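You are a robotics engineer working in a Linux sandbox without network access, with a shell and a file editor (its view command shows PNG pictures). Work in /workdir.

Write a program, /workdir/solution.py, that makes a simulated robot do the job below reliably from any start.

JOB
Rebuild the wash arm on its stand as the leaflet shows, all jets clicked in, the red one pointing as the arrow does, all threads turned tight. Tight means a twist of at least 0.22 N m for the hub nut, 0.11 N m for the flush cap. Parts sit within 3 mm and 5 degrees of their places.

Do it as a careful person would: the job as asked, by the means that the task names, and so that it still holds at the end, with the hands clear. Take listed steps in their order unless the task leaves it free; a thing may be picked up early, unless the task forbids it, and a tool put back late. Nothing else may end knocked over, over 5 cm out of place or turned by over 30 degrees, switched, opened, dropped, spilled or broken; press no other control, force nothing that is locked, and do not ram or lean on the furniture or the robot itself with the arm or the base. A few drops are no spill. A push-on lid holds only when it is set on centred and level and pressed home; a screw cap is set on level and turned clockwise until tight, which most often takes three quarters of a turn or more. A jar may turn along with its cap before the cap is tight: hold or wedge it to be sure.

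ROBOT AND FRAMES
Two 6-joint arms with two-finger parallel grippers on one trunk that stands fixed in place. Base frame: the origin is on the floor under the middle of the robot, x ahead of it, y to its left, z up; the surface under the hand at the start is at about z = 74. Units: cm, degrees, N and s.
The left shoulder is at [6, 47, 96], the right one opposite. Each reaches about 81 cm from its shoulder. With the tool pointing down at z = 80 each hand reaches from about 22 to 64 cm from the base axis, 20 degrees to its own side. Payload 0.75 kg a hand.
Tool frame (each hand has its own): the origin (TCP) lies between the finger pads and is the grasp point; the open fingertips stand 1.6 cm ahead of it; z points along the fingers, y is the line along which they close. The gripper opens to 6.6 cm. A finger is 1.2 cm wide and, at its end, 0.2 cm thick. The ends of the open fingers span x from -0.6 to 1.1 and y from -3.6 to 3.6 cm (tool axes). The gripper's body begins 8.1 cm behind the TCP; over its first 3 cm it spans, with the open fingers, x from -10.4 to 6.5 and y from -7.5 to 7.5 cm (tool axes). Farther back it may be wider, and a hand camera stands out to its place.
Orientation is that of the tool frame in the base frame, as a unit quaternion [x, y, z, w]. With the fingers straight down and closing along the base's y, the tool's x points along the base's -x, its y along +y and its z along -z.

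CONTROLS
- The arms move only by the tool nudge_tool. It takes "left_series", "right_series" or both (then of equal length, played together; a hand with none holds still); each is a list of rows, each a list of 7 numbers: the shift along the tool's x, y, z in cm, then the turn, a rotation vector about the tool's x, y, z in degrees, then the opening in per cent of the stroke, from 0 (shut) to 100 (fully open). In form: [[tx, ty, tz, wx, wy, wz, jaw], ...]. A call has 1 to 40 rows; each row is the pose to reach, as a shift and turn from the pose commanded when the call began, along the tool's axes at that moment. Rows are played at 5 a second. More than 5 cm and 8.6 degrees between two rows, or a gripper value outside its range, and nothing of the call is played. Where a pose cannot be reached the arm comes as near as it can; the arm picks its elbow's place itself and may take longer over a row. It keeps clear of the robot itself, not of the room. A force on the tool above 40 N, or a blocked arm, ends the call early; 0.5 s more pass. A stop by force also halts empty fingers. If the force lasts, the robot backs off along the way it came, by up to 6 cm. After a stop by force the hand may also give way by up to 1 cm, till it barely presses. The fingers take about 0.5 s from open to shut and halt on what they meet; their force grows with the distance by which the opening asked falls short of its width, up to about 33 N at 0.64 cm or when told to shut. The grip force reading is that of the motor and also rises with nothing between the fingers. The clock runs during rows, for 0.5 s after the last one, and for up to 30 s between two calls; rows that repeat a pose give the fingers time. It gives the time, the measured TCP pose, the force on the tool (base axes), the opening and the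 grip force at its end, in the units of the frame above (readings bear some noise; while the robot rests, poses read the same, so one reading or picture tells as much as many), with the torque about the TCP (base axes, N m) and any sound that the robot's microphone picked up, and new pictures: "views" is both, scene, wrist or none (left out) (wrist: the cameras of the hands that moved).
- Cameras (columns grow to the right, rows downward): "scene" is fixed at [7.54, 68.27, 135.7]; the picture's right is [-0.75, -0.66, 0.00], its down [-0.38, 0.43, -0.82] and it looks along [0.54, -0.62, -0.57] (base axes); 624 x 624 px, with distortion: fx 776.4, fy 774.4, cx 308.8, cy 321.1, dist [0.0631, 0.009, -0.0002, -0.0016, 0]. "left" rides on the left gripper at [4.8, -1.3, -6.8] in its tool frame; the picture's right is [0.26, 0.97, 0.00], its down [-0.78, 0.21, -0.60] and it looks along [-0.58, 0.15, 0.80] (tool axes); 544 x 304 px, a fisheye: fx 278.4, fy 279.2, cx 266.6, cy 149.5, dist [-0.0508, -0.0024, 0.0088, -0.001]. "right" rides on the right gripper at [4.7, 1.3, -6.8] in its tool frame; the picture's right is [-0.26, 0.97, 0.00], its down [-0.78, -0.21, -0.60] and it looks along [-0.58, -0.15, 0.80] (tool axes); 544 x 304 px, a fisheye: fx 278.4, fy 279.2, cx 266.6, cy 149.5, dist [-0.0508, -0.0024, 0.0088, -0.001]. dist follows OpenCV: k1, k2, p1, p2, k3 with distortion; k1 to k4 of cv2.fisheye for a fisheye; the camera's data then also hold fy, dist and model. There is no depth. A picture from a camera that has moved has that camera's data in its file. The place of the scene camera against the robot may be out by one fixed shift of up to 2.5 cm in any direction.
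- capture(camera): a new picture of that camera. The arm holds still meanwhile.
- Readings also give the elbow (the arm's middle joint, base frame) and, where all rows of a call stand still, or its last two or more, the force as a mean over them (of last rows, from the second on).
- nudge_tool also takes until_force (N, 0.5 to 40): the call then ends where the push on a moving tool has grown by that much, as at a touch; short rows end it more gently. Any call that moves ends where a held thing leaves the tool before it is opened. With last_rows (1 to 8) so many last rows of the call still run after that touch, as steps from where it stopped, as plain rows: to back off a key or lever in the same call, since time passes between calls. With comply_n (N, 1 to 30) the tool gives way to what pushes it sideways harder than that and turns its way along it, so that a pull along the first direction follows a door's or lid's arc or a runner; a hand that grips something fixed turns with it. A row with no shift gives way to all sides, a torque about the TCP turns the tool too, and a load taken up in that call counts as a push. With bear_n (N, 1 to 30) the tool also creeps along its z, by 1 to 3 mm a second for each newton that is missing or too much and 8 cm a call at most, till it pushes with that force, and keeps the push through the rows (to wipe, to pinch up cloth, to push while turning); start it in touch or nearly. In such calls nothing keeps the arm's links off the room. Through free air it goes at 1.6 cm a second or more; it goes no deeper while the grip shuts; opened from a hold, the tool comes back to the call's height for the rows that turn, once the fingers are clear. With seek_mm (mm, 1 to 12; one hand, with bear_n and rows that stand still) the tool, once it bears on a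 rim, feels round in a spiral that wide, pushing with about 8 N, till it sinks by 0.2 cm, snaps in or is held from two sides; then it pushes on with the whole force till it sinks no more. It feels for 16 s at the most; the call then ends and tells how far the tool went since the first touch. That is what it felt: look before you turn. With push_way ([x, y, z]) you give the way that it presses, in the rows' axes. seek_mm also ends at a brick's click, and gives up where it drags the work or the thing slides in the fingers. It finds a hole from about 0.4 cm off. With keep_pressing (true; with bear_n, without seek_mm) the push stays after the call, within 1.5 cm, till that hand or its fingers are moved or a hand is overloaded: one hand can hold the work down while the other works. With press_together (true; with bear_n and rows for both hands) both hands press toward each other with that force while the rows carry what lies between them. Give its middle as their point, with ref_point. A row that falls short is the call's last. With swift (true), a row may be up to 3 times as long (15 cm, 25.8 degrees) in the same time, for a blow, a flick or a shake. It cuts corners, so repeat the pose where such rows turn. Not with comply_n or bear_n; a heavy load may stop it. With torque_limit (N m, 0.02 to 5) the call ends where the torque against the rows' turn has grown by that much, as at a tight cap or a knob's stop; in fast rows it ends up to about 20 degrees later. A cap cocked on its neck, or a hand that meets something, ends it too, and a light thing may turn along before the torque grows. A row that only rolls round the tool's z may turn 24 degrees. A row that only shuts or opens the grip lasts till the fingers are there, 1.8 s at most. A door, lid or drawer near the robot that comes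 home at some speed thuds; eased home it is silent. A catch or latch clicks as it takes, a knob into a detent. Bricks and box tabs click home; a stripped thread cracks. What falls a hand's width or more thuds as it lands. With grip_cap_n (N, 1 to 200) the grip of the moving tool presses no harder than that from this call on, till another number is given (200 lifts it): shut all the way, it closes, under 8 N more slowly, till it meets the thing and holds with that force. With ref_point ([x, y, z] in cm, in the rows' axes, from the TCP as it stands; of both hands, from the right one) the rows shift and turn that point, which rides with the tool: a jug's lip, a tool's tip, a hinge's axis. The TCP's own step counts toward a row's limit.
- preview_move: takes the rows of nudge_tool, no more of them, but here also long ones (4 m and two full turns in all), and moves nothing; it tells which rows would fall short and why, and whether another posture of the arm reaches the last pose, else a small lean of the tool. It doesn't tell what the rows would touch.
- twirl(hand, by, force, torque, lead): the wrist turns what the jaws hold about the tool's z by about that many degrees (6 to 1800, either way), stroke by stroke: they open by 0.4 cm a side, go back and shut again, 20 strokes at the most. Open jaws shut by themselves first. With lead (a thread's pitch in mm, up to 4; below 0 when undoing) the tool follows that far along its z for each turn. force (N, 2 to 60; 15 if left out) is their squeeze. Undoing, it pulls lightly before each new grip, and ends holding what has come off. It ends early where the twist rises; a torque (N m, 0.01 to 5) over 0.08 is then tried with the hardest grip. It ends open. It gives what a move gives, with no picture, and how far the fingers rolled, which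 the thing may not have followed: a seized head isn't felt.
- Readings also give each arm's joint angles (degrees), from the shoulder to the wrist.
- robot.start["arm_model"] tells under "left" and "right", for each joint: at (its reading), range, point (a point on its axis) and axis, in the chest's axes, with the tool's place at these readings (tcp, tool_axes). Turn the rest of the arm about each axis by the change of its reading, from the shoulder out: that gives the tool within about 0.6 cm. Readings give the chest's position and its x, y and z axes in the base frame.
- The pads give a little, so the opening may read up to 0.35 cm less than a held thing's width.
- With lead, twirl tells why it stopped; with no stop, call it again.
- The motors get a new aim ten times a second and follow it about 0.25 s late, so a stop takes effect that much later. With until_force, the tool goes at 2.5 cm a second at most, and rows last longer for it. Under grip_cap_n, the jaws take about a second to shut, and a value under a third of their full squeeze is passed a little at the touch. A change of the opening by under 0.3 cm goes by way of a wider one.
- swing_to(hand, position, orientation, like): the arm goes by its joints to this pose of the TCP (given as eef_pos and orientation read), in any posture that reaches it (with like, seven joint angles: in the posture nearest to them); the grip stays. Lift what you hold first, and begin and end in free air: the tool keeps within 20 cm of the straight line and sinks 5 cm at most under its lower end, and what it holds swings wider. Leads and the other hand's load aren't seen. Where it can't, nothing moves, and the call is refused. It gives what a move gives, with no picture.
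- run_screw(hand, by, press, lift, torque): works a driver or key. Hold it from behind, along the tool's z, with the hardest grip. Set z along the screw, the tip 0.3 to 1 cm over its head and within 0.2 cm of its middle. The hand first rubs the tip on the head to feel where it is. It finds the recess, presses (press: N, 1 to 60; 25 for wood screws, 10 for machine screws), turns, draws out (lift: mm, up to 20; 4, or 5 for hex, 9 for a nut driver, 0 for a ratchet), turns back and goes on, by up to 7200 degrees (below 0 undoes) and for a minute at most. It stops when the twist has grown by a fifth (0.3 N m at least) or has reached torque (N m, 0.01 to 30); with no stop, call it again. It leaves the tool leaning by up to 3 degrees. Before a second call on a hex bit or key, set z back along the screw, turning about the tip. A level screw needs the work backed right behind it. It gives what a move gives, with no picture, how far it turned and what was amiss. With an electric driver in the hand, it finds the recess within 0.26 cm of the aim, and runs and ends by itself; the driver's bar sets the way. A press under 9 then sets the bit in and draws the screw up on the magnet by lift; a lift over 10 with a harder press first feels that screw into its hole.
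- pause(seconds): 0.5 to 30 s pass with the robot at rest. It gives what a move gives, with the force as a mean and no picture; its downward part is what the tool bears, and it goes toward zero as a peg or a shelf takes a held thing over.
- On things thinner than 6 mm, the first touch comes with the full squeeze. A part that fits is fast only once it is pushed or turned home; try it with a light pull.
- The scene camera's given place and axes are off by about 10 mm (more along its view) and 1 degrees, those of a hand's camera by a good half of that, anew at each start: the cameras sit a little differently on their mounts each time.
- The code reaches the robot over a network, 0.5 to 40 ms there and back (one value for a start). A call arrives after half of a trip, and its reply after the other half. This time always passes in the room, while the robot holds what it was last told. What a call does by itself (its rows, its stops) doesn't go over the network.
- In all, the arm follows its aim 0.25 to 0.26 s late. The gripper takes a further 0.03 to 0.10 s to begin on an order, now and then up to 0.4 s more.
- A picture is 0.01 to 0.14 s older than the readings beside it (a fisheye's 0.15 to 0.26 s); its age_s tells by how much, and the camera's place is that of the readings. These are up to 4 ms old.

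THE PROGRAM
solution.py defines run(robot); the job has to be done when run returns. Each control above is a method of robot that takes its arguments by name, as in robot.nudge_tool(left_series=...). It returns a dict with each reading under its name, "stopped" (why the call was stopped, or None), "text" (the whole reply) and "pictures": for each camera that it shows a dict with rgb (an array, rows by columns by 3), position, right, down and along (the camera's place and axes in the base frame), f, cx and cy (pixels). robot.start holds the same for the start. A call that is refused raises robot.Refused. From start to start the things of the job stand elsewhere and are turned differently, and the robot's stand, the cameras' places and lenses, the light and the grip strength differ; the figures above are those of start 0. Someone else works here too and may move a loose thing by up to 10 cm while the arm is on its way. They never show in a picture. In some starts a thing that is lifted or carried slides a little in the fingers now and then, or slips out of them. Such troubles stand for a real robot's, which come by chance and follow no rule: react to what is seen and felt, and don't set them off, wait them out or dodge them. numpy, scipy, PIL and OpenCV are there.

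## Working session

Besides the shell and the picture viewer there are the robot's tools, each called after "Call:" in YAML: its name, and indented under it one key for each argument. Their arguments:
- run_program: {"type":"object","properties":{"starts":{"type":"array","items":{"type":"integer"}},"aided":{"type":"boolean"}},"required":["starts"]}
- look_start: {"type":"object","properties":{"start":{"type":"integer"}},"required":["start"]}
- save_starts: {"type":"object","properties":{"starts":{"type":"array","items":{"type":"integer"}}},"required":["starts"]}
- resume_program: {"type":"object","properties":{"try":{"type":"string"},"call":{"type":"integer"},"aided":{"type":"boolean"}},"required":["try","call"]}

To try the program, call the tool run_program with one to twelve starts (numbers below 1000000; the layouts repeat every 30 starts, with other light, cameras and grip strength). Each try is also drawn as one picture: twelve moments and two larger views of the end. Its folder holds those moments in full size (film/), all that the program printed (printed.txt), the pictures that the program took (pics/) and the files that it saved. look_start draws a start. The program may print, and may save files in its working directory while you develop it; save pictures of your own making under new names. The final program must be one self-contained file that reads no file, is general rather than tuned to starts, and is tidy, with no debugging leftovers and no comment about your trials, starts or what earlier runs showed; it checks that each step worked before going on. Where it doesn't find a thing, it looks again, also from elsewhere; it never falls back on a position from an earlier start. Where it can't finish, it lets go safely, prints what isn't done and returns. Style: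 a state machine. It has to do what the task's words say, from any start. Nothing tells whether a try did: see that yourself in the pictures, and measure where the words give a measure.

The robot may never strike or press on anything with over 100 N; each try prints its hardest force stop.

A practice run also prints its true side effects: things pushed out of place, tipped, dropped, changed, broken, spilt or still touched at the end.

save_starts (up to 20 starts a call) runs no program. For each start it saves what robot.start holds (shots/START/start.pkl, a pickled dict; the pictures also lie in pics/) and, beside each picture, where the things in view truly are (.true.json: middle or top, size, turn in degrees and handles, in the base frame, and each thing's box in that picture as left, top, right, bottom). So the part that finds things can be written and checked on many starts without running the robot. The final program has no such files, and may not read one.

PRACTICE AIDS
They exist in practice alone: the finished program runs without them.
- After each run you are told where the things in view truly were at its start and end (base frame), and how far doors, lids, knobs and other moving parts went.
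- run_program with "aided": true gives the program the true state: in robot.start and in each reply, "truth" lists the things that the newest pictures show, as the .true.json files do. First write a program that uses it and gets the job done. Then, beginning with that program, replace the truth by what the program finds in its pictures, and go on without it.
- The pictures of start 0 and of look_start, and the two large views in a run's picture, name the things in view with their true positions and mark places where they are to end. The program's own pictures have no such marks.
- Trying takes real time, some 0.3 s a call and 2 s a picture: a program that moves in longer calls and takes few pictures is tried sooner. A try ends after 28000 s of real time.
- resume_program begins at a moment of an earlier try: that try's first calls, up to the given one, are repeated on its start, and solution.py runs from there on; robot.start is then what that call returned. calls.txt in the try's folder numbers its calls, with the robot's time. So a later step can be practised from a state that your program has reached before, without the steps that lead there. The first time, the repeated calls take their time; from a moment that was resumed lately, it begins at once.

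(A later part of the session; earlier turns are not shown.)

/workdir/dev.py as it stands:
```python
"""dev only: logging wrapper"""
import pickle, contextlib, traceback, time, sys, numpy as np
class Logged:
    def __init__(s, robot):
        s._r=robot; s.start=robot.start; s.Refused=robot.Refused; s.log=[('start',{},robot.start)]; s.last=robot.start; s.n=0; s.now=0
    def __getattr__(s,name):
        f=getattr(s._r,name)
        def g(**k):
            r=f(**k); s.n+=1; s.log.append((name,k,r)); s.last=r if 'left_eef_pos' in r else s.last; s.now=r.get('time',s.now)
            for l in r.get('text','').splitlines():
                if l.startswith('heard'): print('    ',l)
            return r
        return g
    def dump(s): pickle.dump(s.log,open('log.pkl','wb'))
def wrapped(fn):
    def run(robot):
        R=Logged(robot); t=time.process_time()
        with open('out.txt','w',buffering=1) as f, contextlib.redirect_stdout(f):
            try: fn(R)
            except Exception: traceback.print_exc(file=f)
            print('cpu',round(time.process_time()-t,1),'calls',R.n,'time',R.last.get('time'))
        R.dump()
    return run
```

```bash
cd /workdir && cat src/e_fit.py; cat devjob.py ed.py
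```

```text
# ---------------------------------------------------------------- fitting shapes to pictures

# How far a thing may be from where it is thought to be: shifts along, and turns about, three axes.
LOOSE = (1.0, 1.0, 1.0, 20.0, 20.0, 20.0)
LEVEL = (1.0, 1.0, 0.01, 0.05, 0.05, 20.0)
VIEW_SLACK = np.array([0.02, 0.02, 0.02, 0.05, 0.05, 0.05])

Edges = namedtuple("Edges", "view thing points pixels normals weights")


class Thing:
    """A thing of some kind at its pose."""

    def __init__(self, kind, pose, spread=LOOSE):
        self.kind, self.pose = kind, pose
        self.expect(spread)

    def expect(self, spread, axes=np.eye(3), pivot=None):
        """Takes the present pose as the expected one for the fits to come."""
        self.expected, self.pivot = self.pose, self.kind.middle if pivot is None else pivot
        self.steps = np.kron(np.eye(2), axes.T) * np.array(spread)[:, None]
        self.sureness = np.linalg.inv(self.steps.T @ self.steps)

    @property
    def middle(self):
        return self.pose.place(self.kind.middle)

    @property
    def axis(self):
        return self.pose.R[:, 2]

    @property
    def cloud(self):
        return self.pose.place(self.kind.cloud)

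    def departure(self):
        return np.r_[self.pose.place(self.pivot) - self.expected.place(self.pivot),
                     turn_of(self.pose.R @ self.expected.R.T)]

    def move(self, step):
        self.pose = self.pose.turned(turn(step[3:]), self.pose.place(self.pivot)) + step[:3]

    def hides(self, points, eye):
        return self.kind.hides(self.pose.local(points), self.pose.local(eye))

    def shows_in(self, view):
        return view.sees(self.pose.place(self.kind.cloud[::len(self.kind.cloud) // 20])).any()

    def trace(self, view, scene=()):
        """The outline that the view should show, where no finger or other thing hides it."""
        points, tangents, outward, weights = self.kind.outline(self.pose.local(view.eye.p))
        world = self.pose.place([points, points + 0.01 * tangents, points + 0.01 * outward])
        pixels, ahead, outside = view.pixels(world)
        normals = (ahead - pixels)[:, ::-1] * [1, -1]
        normals /= np.linalg.norm(normals, axis=1)[:, None] + 1e-12
        normals *= np.where((normals * (outside - pixels)).sum(1) < 0, -1, 1)[:, None]
        shown = within(view.free, pixels)
        for other in scene:
            if other is not self and shown.any():
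                shown[shown] = ~other.hides(world[0][shown], view.eye.p)
        return Edges(view, self, points[shown], pixels[shown], normals[shown], weights[shown])


def search(image, pixels, normals, reach, sign=0):
    """The offset along each normal of a clear edge nearby, and how clear it is, from 0 to 1.

    In a picture any change of colour counts; in a mask only a fall (sign -1) or a rise (1).
    """
    offsets = np.arange(-reach - 1, reach + 1.01, 0.5)
    profile = sample(image, pixels[:, None] + offsets[:, None] * normals[:, None], cv2.INTER_CUBIC)
    change, offsets = profile[:, 2:] - profile[:, :-2], offsets[1:-1]
    if sign:
        strength = clear = np.maximum(sign * change, 0)
    else:
        strength = np.linalg.norm(change, axis=2)
        clear = strength / np.sqrt(abs(profile[:, 1:-1].mean(2)) + 10) / 6
    left, middle, right = strength[:, :-2], strength[:, 1:-1], strength[:, 2:]
    clear = clear[:, 1:-1] ** 2 / (clear[:, 1:-1] ** 2 + 0.05) * (middle >= np.maximum(left, right))
    best = np.arange(len(pixels)), (clear * np.exp(-0.5 * (offsets[1:-1] / reach) ** 2)).argmax(1)
    peak = (left[best] - right[best]) / np.minimum(left[best] - 2 * middle[best] + right[best], -1e-6)
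    return offsets[best[1] + 1] + 0.25 * np.clip(peak, -1, 1), clear[best]


def measure(edges, reach, by_colour=False):
    """Moves a traced outline on to the edges of the picture, or to those of the thing's colour."""
    if by_colour:
        image, sign, weights = edges.view.mask(edges.thing.kind.colour), -1, 1.0 * (edges.weights == 1)
    else:
        image, sign, weights = edges.view.rgb, 0, edges.weights
    offsets, clear = search(image, edges.pixels, edges.normals, reach, sign)
    return edges._replace(pixels=edges.pixels + offsets[:, None] * edges.normals, weights=weights * clear)


def misfit(edges, eye):
    """How many pixels each point is off its edge, the points, and how the misfit grows as they move."""
    world = edges.thing.pose.place(edges.points)
    moved = edges.view.lens.pixels(eye.local(world + 0.001 * np.vstack([0 * X, X, Y, Z])[:, None]))
    off = ((moved - edges.pixels) * edges.normals).sum(2)
    return off[0], world, (off[1:] - off[0]).T / 0.001


def rigid(slope, lever):
    """From slopes per point to slopes per shift and turn of the whole."""
    return np.c_[slope, np.radians(np.cross(lever, slope))]


def robust(weights, off, noise):
    return weights / (noise ** 2 + off ** 2 / 2)


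def settle(thing, found, noise):
    """Moves a thing so that it fits the edges found."""
    for _ in range(3):
        H, g = thing.sureness.copy(), thing.sureness @ thing.departure()
        for edges in found:
            off, world, slope = misfit(edges, edges.view.eye)
            J = rigid(slope, world - thing.pose.place(thing.pivot))
            weighted = J.T * robust(edges.weights, off, noise)
            H, g = H + weighted @ J, g + weighted @ off
        thing.move(-np.linalg.solve(H, g))


def traces(thing, views, scene=()):
    found = [thing.trace(view, scene) for view in views if thing.shows_in(view)]
    return [edges for edges in found if len(edges.points) > 3]


def fit(thing, views, reaches=(4, 2.5, 1.5), scene=(), by_colour=False):
    """Refines a thing's pose, seeking its edges ever nearer to where they should be."""
    for reach in reaches:
        settle(thing, [measure(edges, reach, by_colour) for edges in traces(thing, views, scene)], 0.2 + reach / 4)
    return thing


def support(thing, views, scene=()):
    """The share of a thing's outline that the pictures bear out; with little in view it is low."""
    borne, total = 0.0, 8.0
    for edges in traces(thing, views, scene):
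        offsets, clear = search(edges.view.rgb, edges.pixels, edges.normals, 2.0)
        borne += edges.weights @ (clear * np.exp(-0.5 * (offsets / 0.8) ** 2))
        total += edges.weights.sum()
    return borne / total


def refit(thing, views, scene):
    """Fits a thing from its expected pose and from poses round that; keeps the best fit and gives its support."""
    fits = []
    for step in np.r_[np.zeros((1, 6)), 1.5 * thing.steps, -1.5 * thing.steps]:
        if not step.any() or norm(step[:3]) + norm(step[3:]) * thing.kind.high[0] / 40 > 0.17:
            thing.pose = thing.expected
            thing.move(step)
            score = support(fit(thing, views, (6, 3.5, 2, 1.5), scene), views, scene)
            fits.append((score - 0.005 * thing.departure() @ thing.sureness @ thing.departure(), score, thing.pose))
    _, score, thing.pose = max(fits, key=lambda result: result[0])
    return score


def adjust(found, noise):
    """Solves for the arms' errors together with the poses of the things that the edges belong to."""
    views = list(dict.fromkeys(edges.view for edges in found))
    arms = list(dict.fromkeys(view.arm for view in views))
    things = list(dict.fromkeys(edges.thing for edges in found))
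    sizes = [len(ERROR_SPREAD)] * len(arms) + [6] * (len(views) + len(things))
    at = dict(zip(arms + views + things, np.split(np.arange(sum(sizes)), np.cumsum(sizes))))
    slopes, slack = {view: view.slopes() for view in views}, {view: np.zeros(6) for view in views}
    for _ in range(4):
        priors = ([(arm.sureness, arm.errors - arm.expected) for arm in arms]
                  + [(np.diag(VIEW_SLACK ** -2.0), slack[view]) for view in views]
                  + [(thing.sureness, thing.departure()) for thing in things])
        H, g = block_diag(*[S for S, _ in priors]), np.concatenate([S @ off for S, off in priors])
        eyes = {view: view.camera(view.arm.errors) for view in views}
        for edges in found:
            view, thing = edges.view, edges.thing
            eye = Pose(eyes[view].p + slack[view][:3], turn(slack[view][3:]) @ eyes[view].R)
            off, world, slope = misfit(edges, eye)
            by_view = -rigid(slope, world - eye.p)
            J = np.c_[by_view @ slopes[view], by_view, rigid(slope, world - thing.pose.place(thing.pivot))]
            weighted, k = J.T * robust(edges.weights, off, noise), np.r_[at[view.arm], at[view], at[thing]]
            H[np.ix_(k, k)] += weighted @ J
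            g[k] += weighted @ off
        step = -np.linalg.solve(H, g)
        for arm in arms:
            arm.errors = arm.errors + step[at[arm]]
        for view in views:
            slack[view] += step[at[view]]
        for thing in things:
            thing.move(step[at[thing]])


def calibrate(things, views, reaches, by_colour=False):
    """Refines the arms' errors and the things' poses together."""
    for reach in reaches:
        adjust([measure(edges, reach, by_colour) for thing in things for edges in traces(thing, views, things)],
               0.4 + reach / 4)
        for view in views:
            view.refresh()


# ---------------------------------------------------------------- first calibration

def finger_edges(view, mount):
    """Points on the clear edges of the fingers' ends, with their normals in the picture."""
    points, normals = [], []
    for sign in (1, -1):
        corners = finger_corners(view.width, sign, np.linspace(0.25, 2.6, 10))
        tip = finger_corners(view.width, sign, 0.0)
        lines = [corners[:, 3]]
        if sign * mount.p[1] < view.width / 2 - 0.9:
            lines += [corners[:, 0], np.linspace(tip[0], tip[2], 7)[1:-1]]
        inside = view.lens.pixels(mount.local(corners[4].mean(0)))
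        for line in lines:
            pixels = view.lens.pixels(mount.local(line))
            across = np.gradient(pixels, axis=0)[:, ::-1] * [1, -1]
            points.append(line)
            normals.append(across / np.linalg.norm(across, axis=1)[:, None] * np.sign(((pixels - inside) * across).sum()))
    return np.vstack(points), np.vstack(normals)


def calibrate_mount(arm, views):
    """Finds the camera's place on the hand from the outline of the fingers."""
    mount, lens = camera_mount(arm.side), views[0].lens
    wide = [view for view in views if view.width > STROKE - 0.3]
    mean = cv2.GaussianBlur(np.mean([np.minimum(view.rgb.mean(2), 110) for view in wide], 0), (0, 0), 3.5)
    points, normals = finger_edges(wide[0], mount)
    shifts = (np.array(list(np.ndindex(25, 25, 25))) - 12) * 0.15
    pixels = lens.pixels(mount.local(points - shifts[:, None]))
    rise = sample(mean, pixels + 3 * normals) - sample(mean, pixels - 3 * normals)
    arm.errors[EYE_SHIFT] = shifts[np.minimum(rise, 35).sum(1).argmax()]
    own = slice(EYE_SHIFT.start, EYE_TURN.stop)
    for reach in (8, 5, 3, 2, 2):
        mount, H = camera_mount(arm.side, arm.errors), np.diag(ERROR_SPREAD[own] ** -2.0)
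        g = H @ arm.errors[own]
        for view in views:
            points, normals = finger_edges(view, mount)
            pixels = lens.pixels(mount.local(points))
            offsets, clear = search(view.rgb.mean(2) / 100, pixels, normals, reach, 1)
            slope = ((lens.pixels(mount.local(points + 0.001 * np.eye(3)[:, None])) - pixels) * normals).sum(2).T / 0.001
            J = -rigid(slope, points - mount.p)
            weighted = J.T * robust(clear, offsets, 0.2 + reach / 4) / (len(wide) if view in wide else 2)
            H, g = H + weighted @ J, g - weighted @ offsets
        arm.errors[own] -= np.linalg.solve(H, g)
    arm.expected[own], arm.sureness[own, own] = arm.errors[own], H
    for view in views:
        view.refresh()


def spots(view):
    """The colour and the pixel of each whole patch that has the size of a small part on the counter."""
    found = []
    for colour, least, most in (("blue", 1.2, 4.5), ("red", 0.4, 4.5), ("yellow", 4.5, 13.0), ("dark", 4.0, 9.0)):
        mask = (view.mask(colour) > 0.5) & view.free
        for contour in cv2.findContours(mask.astype(np.uint8), cv2.RETR_EXTERNAL, cv2.CHAIN_APPROX_NONE)[0]:
            m = cv2.moments(cv2.convexHull(contour))
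            if m["m00"] < 25 or not view.free[contour[:, 0, 1] + [[-1], [1], [0], [0]],
                                              contour[:, 0, 0] + [[0], [0], [-1], [1]]].all():
                continue
            pixel = np.array([m["m10"], m["m01"]]) / m["m00"]
            down = -view.rays(pixel)[2]
            area = m["m00"] * ((view.eye.p[2] - TABLE - 1.3) / max(down, 0.1) / view.lens.f[0]) ** 2
            if least < area < most and down > 0.5:
                found.append((colour, pixel))
    return found


def calibrate_roughly(views):
    """Finds the errors of the arms that bring each part's patches in all pictures to one place."""
    arms, count = list(dict.fromkeys(view.arm for view in views)), len(ERROR_SPREAD)
    seen = [(view, colour, pixel) for view in views for colour, pixel in spots(view)]
    pairs = np.array([(i, j) for i, a in enumerate(seen) for j, b in enumerate(seen[:i])
                      if a[1] == b[1] and a[0] is not b[0]]).reshape(-1, 2)
    sureness = block_diag(*[arm.sureness for arm in arms])

    def mismatch():
        """How far apart each two patches lie on the counter, and how that changes with the errors."""
        places, slopes = np.zeros((len(seen), 2)), np.zeros((len(seen), 2, len(sureness)))
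        moves = {view: view.slopes() for view in views}
        for k, (view, _, pixel) in enumerate(seen):
            ray = view.rays(pixel)
            way = ray * (TABLE + 1.3 - view.eye.p[2]) / ray[2]
            first = count * arms.index(view.arm)
            places[k] = (view.eye.p + way)[:2]
            slopes[k, :, first:first + count] = rigid(np.c_[np.eye(2), -ray[:2] / ray[2]], way) @ moves[view]
        return places[pairs[:, 0]] - places[pairs[:, 1]], slopes[pairs[:, 0]] - slopes[pairs[:, 1]]

    def agreement(gaps, width):
        return np.exp(-0.5 * (gaps ** 2).sum(-1) / width ** 2)

    def descend(step, widths):
        off = np.concatenate([arm.errors - arm.expected for arm in arms])
        for width in widths:
            weights = np.repeat(agreement(gaps + slopes @ step, width), 2) / 2 / max(width, 0.4) ** 2
            J = slopes.reshape(-1, len(step))
            step = -np.linalg.solve(sureness + (J.T * weights) @ J, sureness @ off + (J.T * weights) @ gaps.ravel())
        return agreement(gaps + slopes @ step, 0.6).sum() - 0.1 * (off + step) @ sureness @ (off + step), step

    def apply(step):
        for k, arm in enumerate(arms):
            arm.errors = arm.errors + step[k * count:(k + 1) * count]
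        for view in views:
            view.refresh()

    gaps, slopes = mismatch()
    draws = np.random.default_rng(0).multivariate_normal(np.zeros(len(sureness)), np.linalg.inv(sureness), 60)
    apply(max((descend(draw, np.geomspace(2.5, 0.5, 12)) for draw in draws), key=lambda result: result[0])[1])
    gaps, slopes = mismatch()
    apply(descend(np.zeros(len(sureness)), np.geomspace(0.8, 0.4, 6))[1])
"""dev only: traced job with snapshots"""
import sys, os, io, pickle, time, numpy as np, cv2
sys.path.insert(0,'/workdir')
import main as M
from dev import wrapped
np.set_printoptions(precision=2,suppress=True,linewidth=200)
KINDS={k.name:k for k in (*M.PARTS,M.WASH_ARM,M.STAND,*M.BOARDS)}
class P(pickle.Pickler):
    def persistent_id(s,o):
        if isinstance(o,M.Kind): return o.name
        if o is s.robot: return 'robot'
        if isinstance(o,M.Seat): return M.SEATS.index(o)
class U(pickle.Unpickler):
    def persistent_load(s,i): return s.robot if i=='robot' else M.SEATS[i] if isinstance(i,int) else KINDS[i]
def drawn(v,T,s=2,gam=.8,scene=None):
    im=cv2.resize((255*(v.rgb/255.)**gam).astype(np.uint8),None,fx=s,fy=s,interpolation=cv2.INTER_CUBIC)
    for t in T:
        for e in M.traces(t,[v],scene or T):
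            for a,w in zip(e.pixels,e.weights): cv2.circle(im,tuple(np.round(((a+.5)*s-.5)*8).astype(int)),7,(255,0,255) if w==1 else (0,255,255),-1,cv2.LINE_AA,3)
    return im
LAST={}
def spy(name):
    f=getattr(M,name)
    def g(*a,**k):
        LAST[name]=r=f(*a,**k); return r
    setattr(M,name,g)
spy('refit'); spy('merit')
def armspy(name):
    f=getattr(M.Arm,name)
    def g(s,*a,**k):
        n=s.robot.n; r=f(s,*a,**k)
        if name=='land': print('    land n%d miss'%(s.robot.n-n),a[0].p-s.tool.p)
        if name=='sink': print('    sink miss',a[0].p-s.tool.p)
        if name=='press': print('    press',a[0],s.tool.p,s.snapped)
        if name=='grip': print('    grip %.2f -> %.2f'%(a[0],s.width),s.tool.p,'snap'*s.snapped)
        if name=='play' and (r or k): print('    play',k,r,'q6 %.0f Tz %.2f w %.2f'%(s.q[5],s.twist,s.width),s.tool.p)
        elif name=='play' and len(a[0])==1: print('    step q6 %.1f Tz %.2f w %.2f'%(s.q[5],s.twist,s.width))
        return r
    setattr(M.Arm,name,g)
for n in ('land','sink','press','grip','play'): armspy(n)
class DevJob(M.Job):
    PICS=True
    def pic(s,v,name,T):
        if not s.PICS: return
        os.makedirs('dbg',exist_ok=True); cv2.imwrite('dbg/%04d_%s.jpg'%(s.robot.n,name),drawn(v,T,scene=s.things)[...,::-1],[1,88])
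    def step(s,state):
        os.makedirs('snap',exist_ok=True); f=f'snap/{s.robot.n}.pkl'
        if not os.path.exists(f):
            p=P(open(f,'wb')); p.robot=s.robot; p.dump((s,state.__name__)); open('snap/index','a').write(' '.join(map(str,[s.robot.n,*key(getattr(s.robot,'last',None) or s.robot.start)]))+'\n')
        t=time.process_time(); name=state.__name__
        print('[%d t=%s] %s %s %.1f'%(s.robot.n,s.robot.now,name,s.seat.kind.name,s.seat.x),s.arm.side[0],time.strftime('%H:%M:%S'))
        if name in STOP or (STOP_AT and s.seat is M.SEATS[STOP_AT]): return None
        r=super().step(state)
        if name in('survey','search','look_again'):
            for x in s.things if name!='look_again' else [s.stand]+[s.part]*(s.part is not None): print('   ',x.kind.name,x.middle,'tilt %.0f yaw %.0f'%(x.pose.tilt,x.pose.yaw),'%.2f'%getattr(x,'score',0))
        if r and r.__name__ in('pick','drag'):
            g=s.grasp
            if r.__name__=='pick': print('    plan',g.arm.side,s.part.kind.name,s.part.middle,'tilt %.0f lean %.0f cost %.1f open %.1f'%(s.part.pose.tilt,g.lean,g.cost,g.opening),'q',M.backward(g.arm.side,g.tool).round(),s.purpose.__name__,len(s.spots[0]) if s.spots else '','cpu %.1f'%(time.process_time()-t))
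            else: print('    shift',s.shift)
        return r
    def inspect(s,*a,**k):
        V=super().inspect(*a,**k)
        for v in V: s.robot.n+=0
        print('    inspect',len(V)); return V
    def see_stand(s,views,slack):
        b=s.place(M.DECK); y=s.stand.pose.yaw
        try: super().see_stand(views,slack)
        finally:
            print('    #%d stand %.2f d'%(s.robot.n,LAST['refit']),s.place(M.DECK)-b,'z %.2f dyaw %.1f tilt %.1f'%(s.place(M.DECK)[2]-M.DECK,M.wrap(s.stand.pose.yaw-y),s.stand.pose.tilt)); s.pic(views[0],'stand',[s.stand,*s.fitted.values()]+[s.part]*(s.held is not None))
    def see_part(s,view):
        b=s.part.middle
        try: super().see_part(view)
        finally:
            print('    #%d part %.2f/%.2f d'%(s.robot.n,LAST['refit'],LAST['merit']),s.part.middle-b,'tilt %.1f'%s.part.pose.tilt); s.pic(view,'part',[s.part])
    def see_held(s,view):
        b=s.held
        try: super().see_held(view)
        finally:
            print('    #%d held %.2f'%(s.robot.n,LAST['refit']),s.held.p,'d',s.held.p-b.p,M.turn_of(s.held.R@b.R.T).round(1)); s.pic(view,'held',[s.part])
    def see_on_seat(s,part,seat,views,h):
        r=super().see_on_seat(part,seat,views,h); print('    #%d on seat'%s.robot.n,seat.kind.name,seat.x,'%.2f'%LAST['merit'],r and r.p,r and 'tilt %.1f yaw %.1f'%(r.tilt,r.yaw)); return r
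def key(r):
    if 'left_eef_pos' in r: return np.r_[r['left_eef_pos'],r['right_eef_pos'],r['left_gripper_width'],r['right_gripper_width'],r['time']/100]
    p=list(r['pictures'].values())[0]; return np.r_[p['position'],p['along'],p['rgb'][::8,::8].mean((0,1))/100]
STOP=(); STOP_AT=0
def load(path,robot):
    u=U(open(path,'rb')); u.robot=robot; return u.load()
@wrapped
def run(robot):
    if robot.start.get('time')==0:
        job=DevJob(robot); state=job.survey
    else:
        import glob
        k=key(robot.start); L=[(np.abs(np.array(l.split()[1:],float)-k).sum(),-i,f[:-5]+l.split()[0]+'.pkl') for i,f in enumerate(sorted(glob.glob('/workdir/runs/*/snap/index'))) for l in open(f)]
        d,_,path=min(L); print('resume',path,d); assert d<6; robot.n=int(os.path.basename(path)[:-4]); job,name=load(path,robot); state=getattr(job,name)
        for a in job.arms: c=a.command-a.q; a.read(robot.start); a.command=a.q+c
    while state: state=job.step(state)
def resumed(robot):
    import glob
    k=key(robot.start); L=[(np.abs(np.array(l.split()[1:],float)-k).sum(),-i,f[:-5]+l.split()[0]+'.pkl') for i,f in enumerate(sorted(glob.glob('/workdir/runs/*/snap/index'))) for l in open(f)]
    d,_,path=min(L); print('resume',path,d); assert d<6; robot.n=int(os.path.basename(path)[:-4]); job,name=load(path,robot)
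    for a in job.arms: c=a.command-a.q; a.read(robot.start); a.command=a.q+c
    return job,getattr(job,name)
def sub(f,a,b):
    f='/workdir/'+(f if '.' in f else [g for g in __import__('glob').glob('src/*.py',root_dir='/workdir') if g.startswith('src/'+f)][0])
    s=open(f).read(); assert s.count(a)==1,(f,s.count(a),a); open(f,'w').write(s.replace(a,b))
def between(f,a,b,new):
    """replace from a up to (not including) b"""
    f='/workdir/'+(f if '.' in f else [g for g in __import__('glob').glob('src/*.py',root_dir='/workdir') if g.startswith('src/'+f)][0])
    s=open(f).read(); assert s.count(a)==1,(f,s.count(a),a); i=s.index(a); j=s.index(b,i+1) if b else len(s); open(f,'w').write(s[:i]+new+s[j:])
```

```bash
cd /workdir && cat src/f_find.py; cat t24.py
```

```text
# ---------------------------------------------------------------- finding things

COUNTER = np.array([[21.0, -64.0], [83.0, 60.0]])


class Chart:
    """A grid over a part of the counter, on to which pictures are laid as seen from above."""

    def __init__(self, area, cell):
        self.low, self.cell = area[0], cell
        self.size = tuple(int(n) for n in (area[1] - area[0]) / cell)
        self.xy = (np.stack(np.meshgrid(*map(np.arange, self.size)), -1) * cell + self.low).astype(np.float32)

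    def lay(self, view, image, height):
        """The image as it lies on a level plane, and how much the view counts in each cell."""
        points = np.dstack([self.xy, np.full(self.xy.shape[:2], height, np.float32)])
        inside = (points - view.eye.p.astype(np.float32)) @ view.eye.R.astype(np.float32)
        pixels = view.lens.pixels(inside)
        steepness = (view.eye.p[2] - height) / np.linalg.norm(inside, axis=2)
        return sample(image, pixels), (within(view.free, pixels) * ramp(steepness, 0.45, 0.8)).astype(np.float32)

    def raised(self, image, view, height, other):
        """A view's map of one level plane, carried over to another."""
        scale = (view.eye.p[2] - other) / (view.eye.p[2] - height)
        foot = (view.eye.p[:2] - self.low) / self.cell
        return cv2.warpAffine(image, np.c_[np.eye(2) * scale, foot * (1 - scale)], self.size)

    def peaks(self, views, heights, respond, apart, least, count):
        """The places in space where the views agree best that there is what respond looks for."""
        level, sums = float(np.mean(heights)), np.zeros((len(heights), *self.xy.shape[:2], 2), np.float32)
        for view in views:
            response = np.dstack(respond(view, level)).astype(np.float32)
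            sums += [self.raised(response, view, level, height) for height in heights]
        scores = sums[..., 0] / (sums[..., 1] + 0.5)
        height = heights[scores.argmax(0)]
        return [np.r_[self.xy[cell], height[cell]] for cell in self.summits(scores.max(0), apart, least)[:count]]

    def summits(self, score, apart, least):
        """The cells where a score is highest, best first."""
        cells = np.argwhere((score == ndimage.maximum_filter(score, int(2 * apart / self.cell))) & (score > least))
        return sorted(map(tuple, cells), key=lambda cell: -score[cell])

    def grain(self, view, height):
        """The direction of the edges in a view, as a unit vector at twice their angle, and its weight."""
        image, weight = self.lay(view, view.rgb, height)
        image = cv2.GaussianBlur(np.sqrt(image), (0, 0), 0.7)
        gx, gy = cv2.Sobel(image, -1, 1, 0), cv2.Sobel(image, -1, 0, 1)
        scale = weight / ((gx * gx + gy * gy).sum(2) + 6.0)
        return (gx * gx - gy * gy).sum(2) * scale, 2 * (gx * gy).sum(2) * scale, weight

    def stencil(self, reach):
        steps = np.arange(-int(reach / self.cell), int(reach / self.cell) + 1) * self.cell
        return np.meshgrid(steps, steps)

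    def rings(self, *radii):
        """Looks for level circles of these radii round one centre."""
        x, y = self.stencil(max(radii) + 0.4)
        r = np.hypot(x, y) + 1e-9
        band = sum(np.exp(-0.5 * ((r - radius) / 0.09) ** 2) / radius for radius in radii)
        stencils = [band / band.sum() * factor for factor in ((x * x - y * y) / r ** 2, 2 * x * y / r ** 2, 1)]

        def respond(view, height):
            a, b, weight = (cv2.filter2D(image, -1, s) for image, s in zip(self.grain(view, height), stencils))
            return a + b, weight
        return respond

    def patch(self, kind):
        """Looks for a patch of a part's colour."""
        def respond(view, height):
            mask, weight = self.lay(view, view.mask(kind.colour), height)
            near, far = ([cv2.GaussianBlur(image, (0, 0), size / self.cell) for image in (mask * weight, weight)]
                         for size in (0.35 + 0.3 * kind.radius, 1.0 + kind.radius))
            return near[0] - far[0] * near[1] / (far[1] + 0.01), near[1]
        return respond


def around(point, reach):
    return np.clip([point[:2] - reach, point[:2] + reach], *COUNTER)


def overlap(thing, views):
    """How well a part's silhouette covers the patch of its colour, from 0 to 1."""
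    both, either = 0.0, 60.0
    for view in views:
        if thing.shows_in(view):
            hulls = [view.pixels(thing.pose.place(hull)) for shape in thing.kind.shapes for hull in shape.hulls]
            scale = view.lens.f[0] / norm(thing.middle - view.eye.p)
            low = np.maximum(np.vstack(hulls).min(0) - scale, 0).astype(int)
            high = (np.vstack(hulls).max(0) + scale).astype(int)
            mask, free = (image[low[1]:high[1], low[0]:high[0]] for image in (view.mask(thing.kind.colour), view.free))
            shape = np.zeros(mask.shape, np.uint8)
            for hull in hulls:
                fill_hull(shape, hull - low)
            both += (mask * shape * free).sum() * 150 / scale ** 2
            either += (np.maximum(mask * grow(shape, round(0.4 * scale)), shape) * free).sum() * 150 / scale ** 2
    return both / either


def placed(kind, point, local, R, spread=LOOSE):
    """A thing with its own point local at the given point."""
    return Thing(kind, Pose(point - R @ local, R), spread)


def best_of(things, score, count=1):
    for thing in things:
        thing.score = score(thing)
    return sorted(things, key=lambda thing: -thing.score)[:count]


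def merit(thing, views, scene):
    """How well a thing's pose explains the pictures; one that sinks into the counter counts less."""
    score = support(thing, views, scene)
    if thing.kind.colour and thing.kind in PARTS:
        score = (score + overlap(thing, views)) / 2
    return score - 0.2 * max(0.0, TABLE - 0.2 - thing.cloud[:, 2].min())


def likeliest(tries, views, scene):
    """The best of some poses of a part, or its standing upright on the counter or a board."""
    best = best_of(tries, lambda thing: merit(thing, views, scene))[0]
    for level in TABLE + np.array([0, BOARD_TOP]):
        if abs(best.middle[2] - best.kind.middle[2] - level) < 0.35:
            yaw = max(tries, key=lambda thing: thing.score + (thing.axis[2] > 0.9)).pose.yaw
            upright = fit(Thing(best.kind, flat(*best.middle[:2], yaw, level), LEVEL), views, (3, 2, 1.5), scene)
            upright.score = merit(upright, views, scene) + 0.03
            best = max(best, upright, key=lambda thing: thing.score)
    return best


def hollow(thing, end, views):
    """Above 0 where the views show a dark hole in a part's top (end 1) or underside (-1), below 0 where it is plain."""
    points = thing.pose.place(np.r_[circle(8) * 0.3, circle(8) * 1.0] + thing.kind.middle * (1 + end))
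    evidence = 0.0
    for view in views:
        facing = -end * thing.axis @ view.rays(view.pixels(points[0]))
        if facing > 0.25 and view.sees(points).all():
            levels = sample(view.rgb, view.pixels(points)[None])[0].mean(1)
            evidence += facing * (0.72 - np.percentile(levels[:8], 25) / (np.median(levels[8:]) + 1))
    return evidence


def part_at(kind, middle, views, scene):
    """The pose of a coloured part that explains the pictures best: upright, upside down or lying."""
    spins = [turn(Z * spin) for spin in range(0, 360, 45 if kind is DRIVE_JET else 360)]
    leans = [np.eye(3)] + [turn(X * 180)] * (kind in (JET, DRIVE_JET))
    leans += [turn(axis * (20 if kind is WASHER else 90)) for axis in circle(8)]
    tries = [placed(kind, middle, kind.middle, lean @ spin) for lean in leans for spin in spins]
    tries = best_of(tries, lambda thing: overlap(thing, views) + 0.05 * (thing.axis[2] > 0.99), 7 + len(spins))
    tries = [fit(thing, views, (7, 4, 2.5), scene, by_colour=True) for thing in tries]
    tries = [fit(thing, views, (2.5, 1.5), scene) for thing in best_of(tries, lambda t: overlap(t, views), 5)]
    best = likeliest(tries, views, scene)
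    if kind in (CAP, NUT) and hollow(best, 1, views) > hollow(best, -1, views) + 0.1:
        score, best = best.score, placed(kind, best.middle, kind.middle, best.pose.R @ turn(X * 180))
        fit(best, views, (2.5, 1.5), scene).score = score
    return best


def taken(point, scene):
    """Whether a known thing, other than a board, is at this place."""
    return any(thing.kind not in BOARDS and cKDTree(thing.cloud).query(point)[0] < min(0.95, 0.7 * thing.kind.radius)
               or thing.kind in PARTS and norm(thing.middle - point) < thing.kind.radius for thing in scene)


def find_parts(kind, views, area, scene, count):
    chart = Chart(area, 0.2)
    middles = chart.peaks(views, TABLE + np.arange(0.4, 3.7, 0.4), chart.patch(kind), 1.1 * kind.radius, 0.2, 12)
    return [part_at(kind, middle, views, scene) for middle in [m for m in middles if not taken(m, scene)][:count + 2]]


def find_bushes(views, area, scene):
    """Finds the bush by the circles of its top end and of its flange."""
    chart, tries = Chart(area, 0.12), []
    for radii, z in (((0.48, 0.78), BUSH.height), ((1.58,), 0.82)):
        for point in chart.peaks(views, TABLE + z + np.array([0, 0.35, 0.7]), chart.rings(*radii), 1.5, 0.2, 14):
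            if not taken(point, scene):
                leans = [np.eye(3)] + [turn(22 * axis) for axis in circle(8)]
                tries += best_of([placed(BUSH, point, Z * z, R) for R in leans], lambda t: support(t, views, scene), 2)
    tries = best_of(tries, lambda thing: thing.score, 6)
    return [likeliest([fit(thing, views, (5, 3, 2, 1.5), scene)], views, scene) for thing in tries]


def find_wash_arms(views, area, scene):
    chart, found = Chart(area, 0.15), []
    for hub in chart.peaks(views, TABLE + np.arange(2.8, 5.7, 0.4), chart.rings(0.83, 2.17), 2.0, 0.15, 4):
        poses = [placed(WASH_ARM, hub, Z * HUB_TOP, turn(Z * yaw) @ turn(Y * pitch)).pose
                 for yaw in np.arange(0, 360, 1.5) for pitch in (-6, -3, 0, 3, 6)]
        arrows = np.array([pose.place(ARROW) for pose in poses])[:, None] + np.r_[circle(6) * 0.25, [0 * Z]]
        redness = sum(sample(view.mask("red"), view.pixels(arrows)) * view.sees(arrows) for view in views).mean(1)
        if redness.max() > 0.15:
            pose = poses[redness.argmax()]
            found += [fit(placed(WASH_ARM, hub, Z * HUB_TOP, pose.R @ turn(X * roll)), views, (6, 4, 2.5, 1.5), scene)
                      for roll in (-10, 0, 10)]
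    return found


def find_slabs(kind, views, area, scene):
    """Finds the stand or a board by the rectangle of its top face."""
    chart, (length, width, top) = Chart(area, 0.3), kind.shapes[0].corners[1]
    if kind.colour:
        laid = [chart.lay(view, view.mask(kind.colour), TABLE + top) for view in views]
        laid = [((2 * mask - 1) * weight, weight) for mask, weight in laid]
    else:
        laid = [chart.grain(view, TABLE + top) for view in views]
    *maps, weight = np.sum(laid, 0)
    maps = [image / (weight + 0.5) for image in maps]
    x, y = chart.stencil(math.hypot(length, width) + 2)
    yaws, scores = np.arange(0, 180, 3.0), []
    for c, s in zip(np.cos(np.radians(yaws)), np.sin(np.radians(yaws))):
        u, v = abs(x * c + y * s) - length, abs(y * c - x * s) - width
        beyond = np.maximum(u, v)
        if kind.colour:
            stencils = [(beyond < 0) * 1.0 - 0.5 * ((beyond > 0) & (beyond < 2))]
        else:
            band = np.exp(-0.5 * (beyond / 0.35) ** 2) * np.sign(u - v)
            stencils = [band * (c * c - s * s), band * 2 * c * s]
        scores.append(sum(cv2.filter2D(image, -1, stencil, borderType=cv2.BORDER_CONSTANT)
                          for image, stencil in zip(maps, stencils)))
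    best, yaw = np.max(scores, 0), yaws[np.argmax(scores, 0)]
    return [fit(Thing(kind, flat(*chart.xy[cell], yaw[cell] + half), LEVEL), views, (6, 4, 2.5), scene)
            for cell in chart.summits(best, 4.0, 0.0)[:1 if kind.colour else 6] for half in (0, 180)]


def find(kind, views, area=COUNTER, scene=(), count=1):
    """Up to count things of a kind that the views show within an area, apart from those of the scene."""
    if kind in PARTS and kind.colour:
        found, least = find_parts(kind, views, area, scene, count), 0.55
    elif kind is BUSH:
        found, least = find_bushes(views, area, scene), 0.48
    else:
        found = find_wash_arms(views, area, scene) if kind is WASH_ARM else find_slabs(kind, views, area, scene)
        found, least = best_of(found, lambda thing: support(thing, views, scene)), 0.4 if kind is WASH_ARM else 0.2
    kept = []
    for thing in sorted(found, key=lambda thing: -thing.score):
        if thing.score > least and (kind not in PARTS or not taken(thing.middle, [*scene, *kept])):
            kept.append(thing)
    return kept[:count]


INVENTORY = {STAND: 1, ARM_BOARD: 1, JET_BOARD: 1, WASH_ARM: 1, NUT: 1, WASHER: 1, CAP: 2, JET: 5, DRIVE_JET: 1, BUSH: 1}


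def take_stock(views):
    """Calibrates the arms from the pictures of the survey, and gives the things that they show."""
    for arm in dict.fromkeys(view.arm for view in views):
        calibrate_mount(arm, [view for view in views if view.arm is arm])
    calibrate_roughly(views)
    slabs = [Thing(Kind(kind.name, kind.colour, kind.shapes[0]), thing.pose, LEVEL)
             for kind in (STAND, ARM_BOARD) for thing in find_slabs(kind, views, COUNTER, ())[:1]]
    calibrate(slabs, views, (20, 14, 10, 7, 5), by_colour=True)
    things = []
    for kind, count in INVENTORY.items():
        things += find(kind, views, COUNTER, things, count)
        if kind is JET_BOARD:
            calibrate(things, views, (5, 3, 2))
    calibrate(things, views, (2.5, 1.5, 1.5))
    return things
# accuracy of the seat's place in logged sights vs. where the part then entered
import sys,re,glob,pickle,numpy as np, main as M, devjob as DJ, io, contextlib
from off import logof, pool
np.set_printoptions(precision=2,suppress=True,linewidth=200)
def spans(run):
    S=[(int(m[1]),m[2]) for m in re.finditer(r'^\[(\d+) t=\S+\] (\w+)',open(f'runs/{run}/out.txt').read(),re.M)]
    return [(run,a[0],b[0],b[1]) for a,b in zip(S,S[1:]) if a[1]=='insert']
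LOG={}
def job(x):
    run,a,b,nxt=x
    if run not in LOG: LOG.clear(); LOG[run]=logof(run)
    L=LOG[run]; first=min(int(l.split()[0]) for l in open(f'runs/{run}/snap/index'))
    J,name=DJ.load(f'runs/{run}/snap/{a}.pkl',None); arm=J.arm; P=[]; sc=[]
    if len(sys.argv)>1 and J.seat.kind.name not in sys.argv[1]: return ''
    for n,k,r in L[a-first+1:b-first+1]:
        if n=='capture':
            v=M.View(arm,r['pictures'][arm.side])
            try: M.Job.see_held(J,v); M.Job.see_stand(J,[v],0.15 if P else 0.6)
            except M.Trouble as e: print(e)
            P.append(J.place(J.seat.entry)); sc.append(DJ.LAST['refit'])
        else: arm.read(r)
    P=np.array(P); at=arm.tool.place(J.held.p); ref=at if nxt!='recover' else np.median(P,0)
    d=(P-ref)@arm.tool.R*[1,1,0]+np.outer(P[:,2]-74-J.seat.entry,M.Z)
    return '%s %d %s %.1f n%d %s first'%(run[-2:],a,J.seat.kind.name,J.seat.x,len(P),nxt)+f' {d[0]} mean {d[1:].mean(0)} sd {d[1:].std(0)} score %.2f'%min(sc)
pool(job,[s for r in ('026_start61','026_start88') for s in spans(r)])
```

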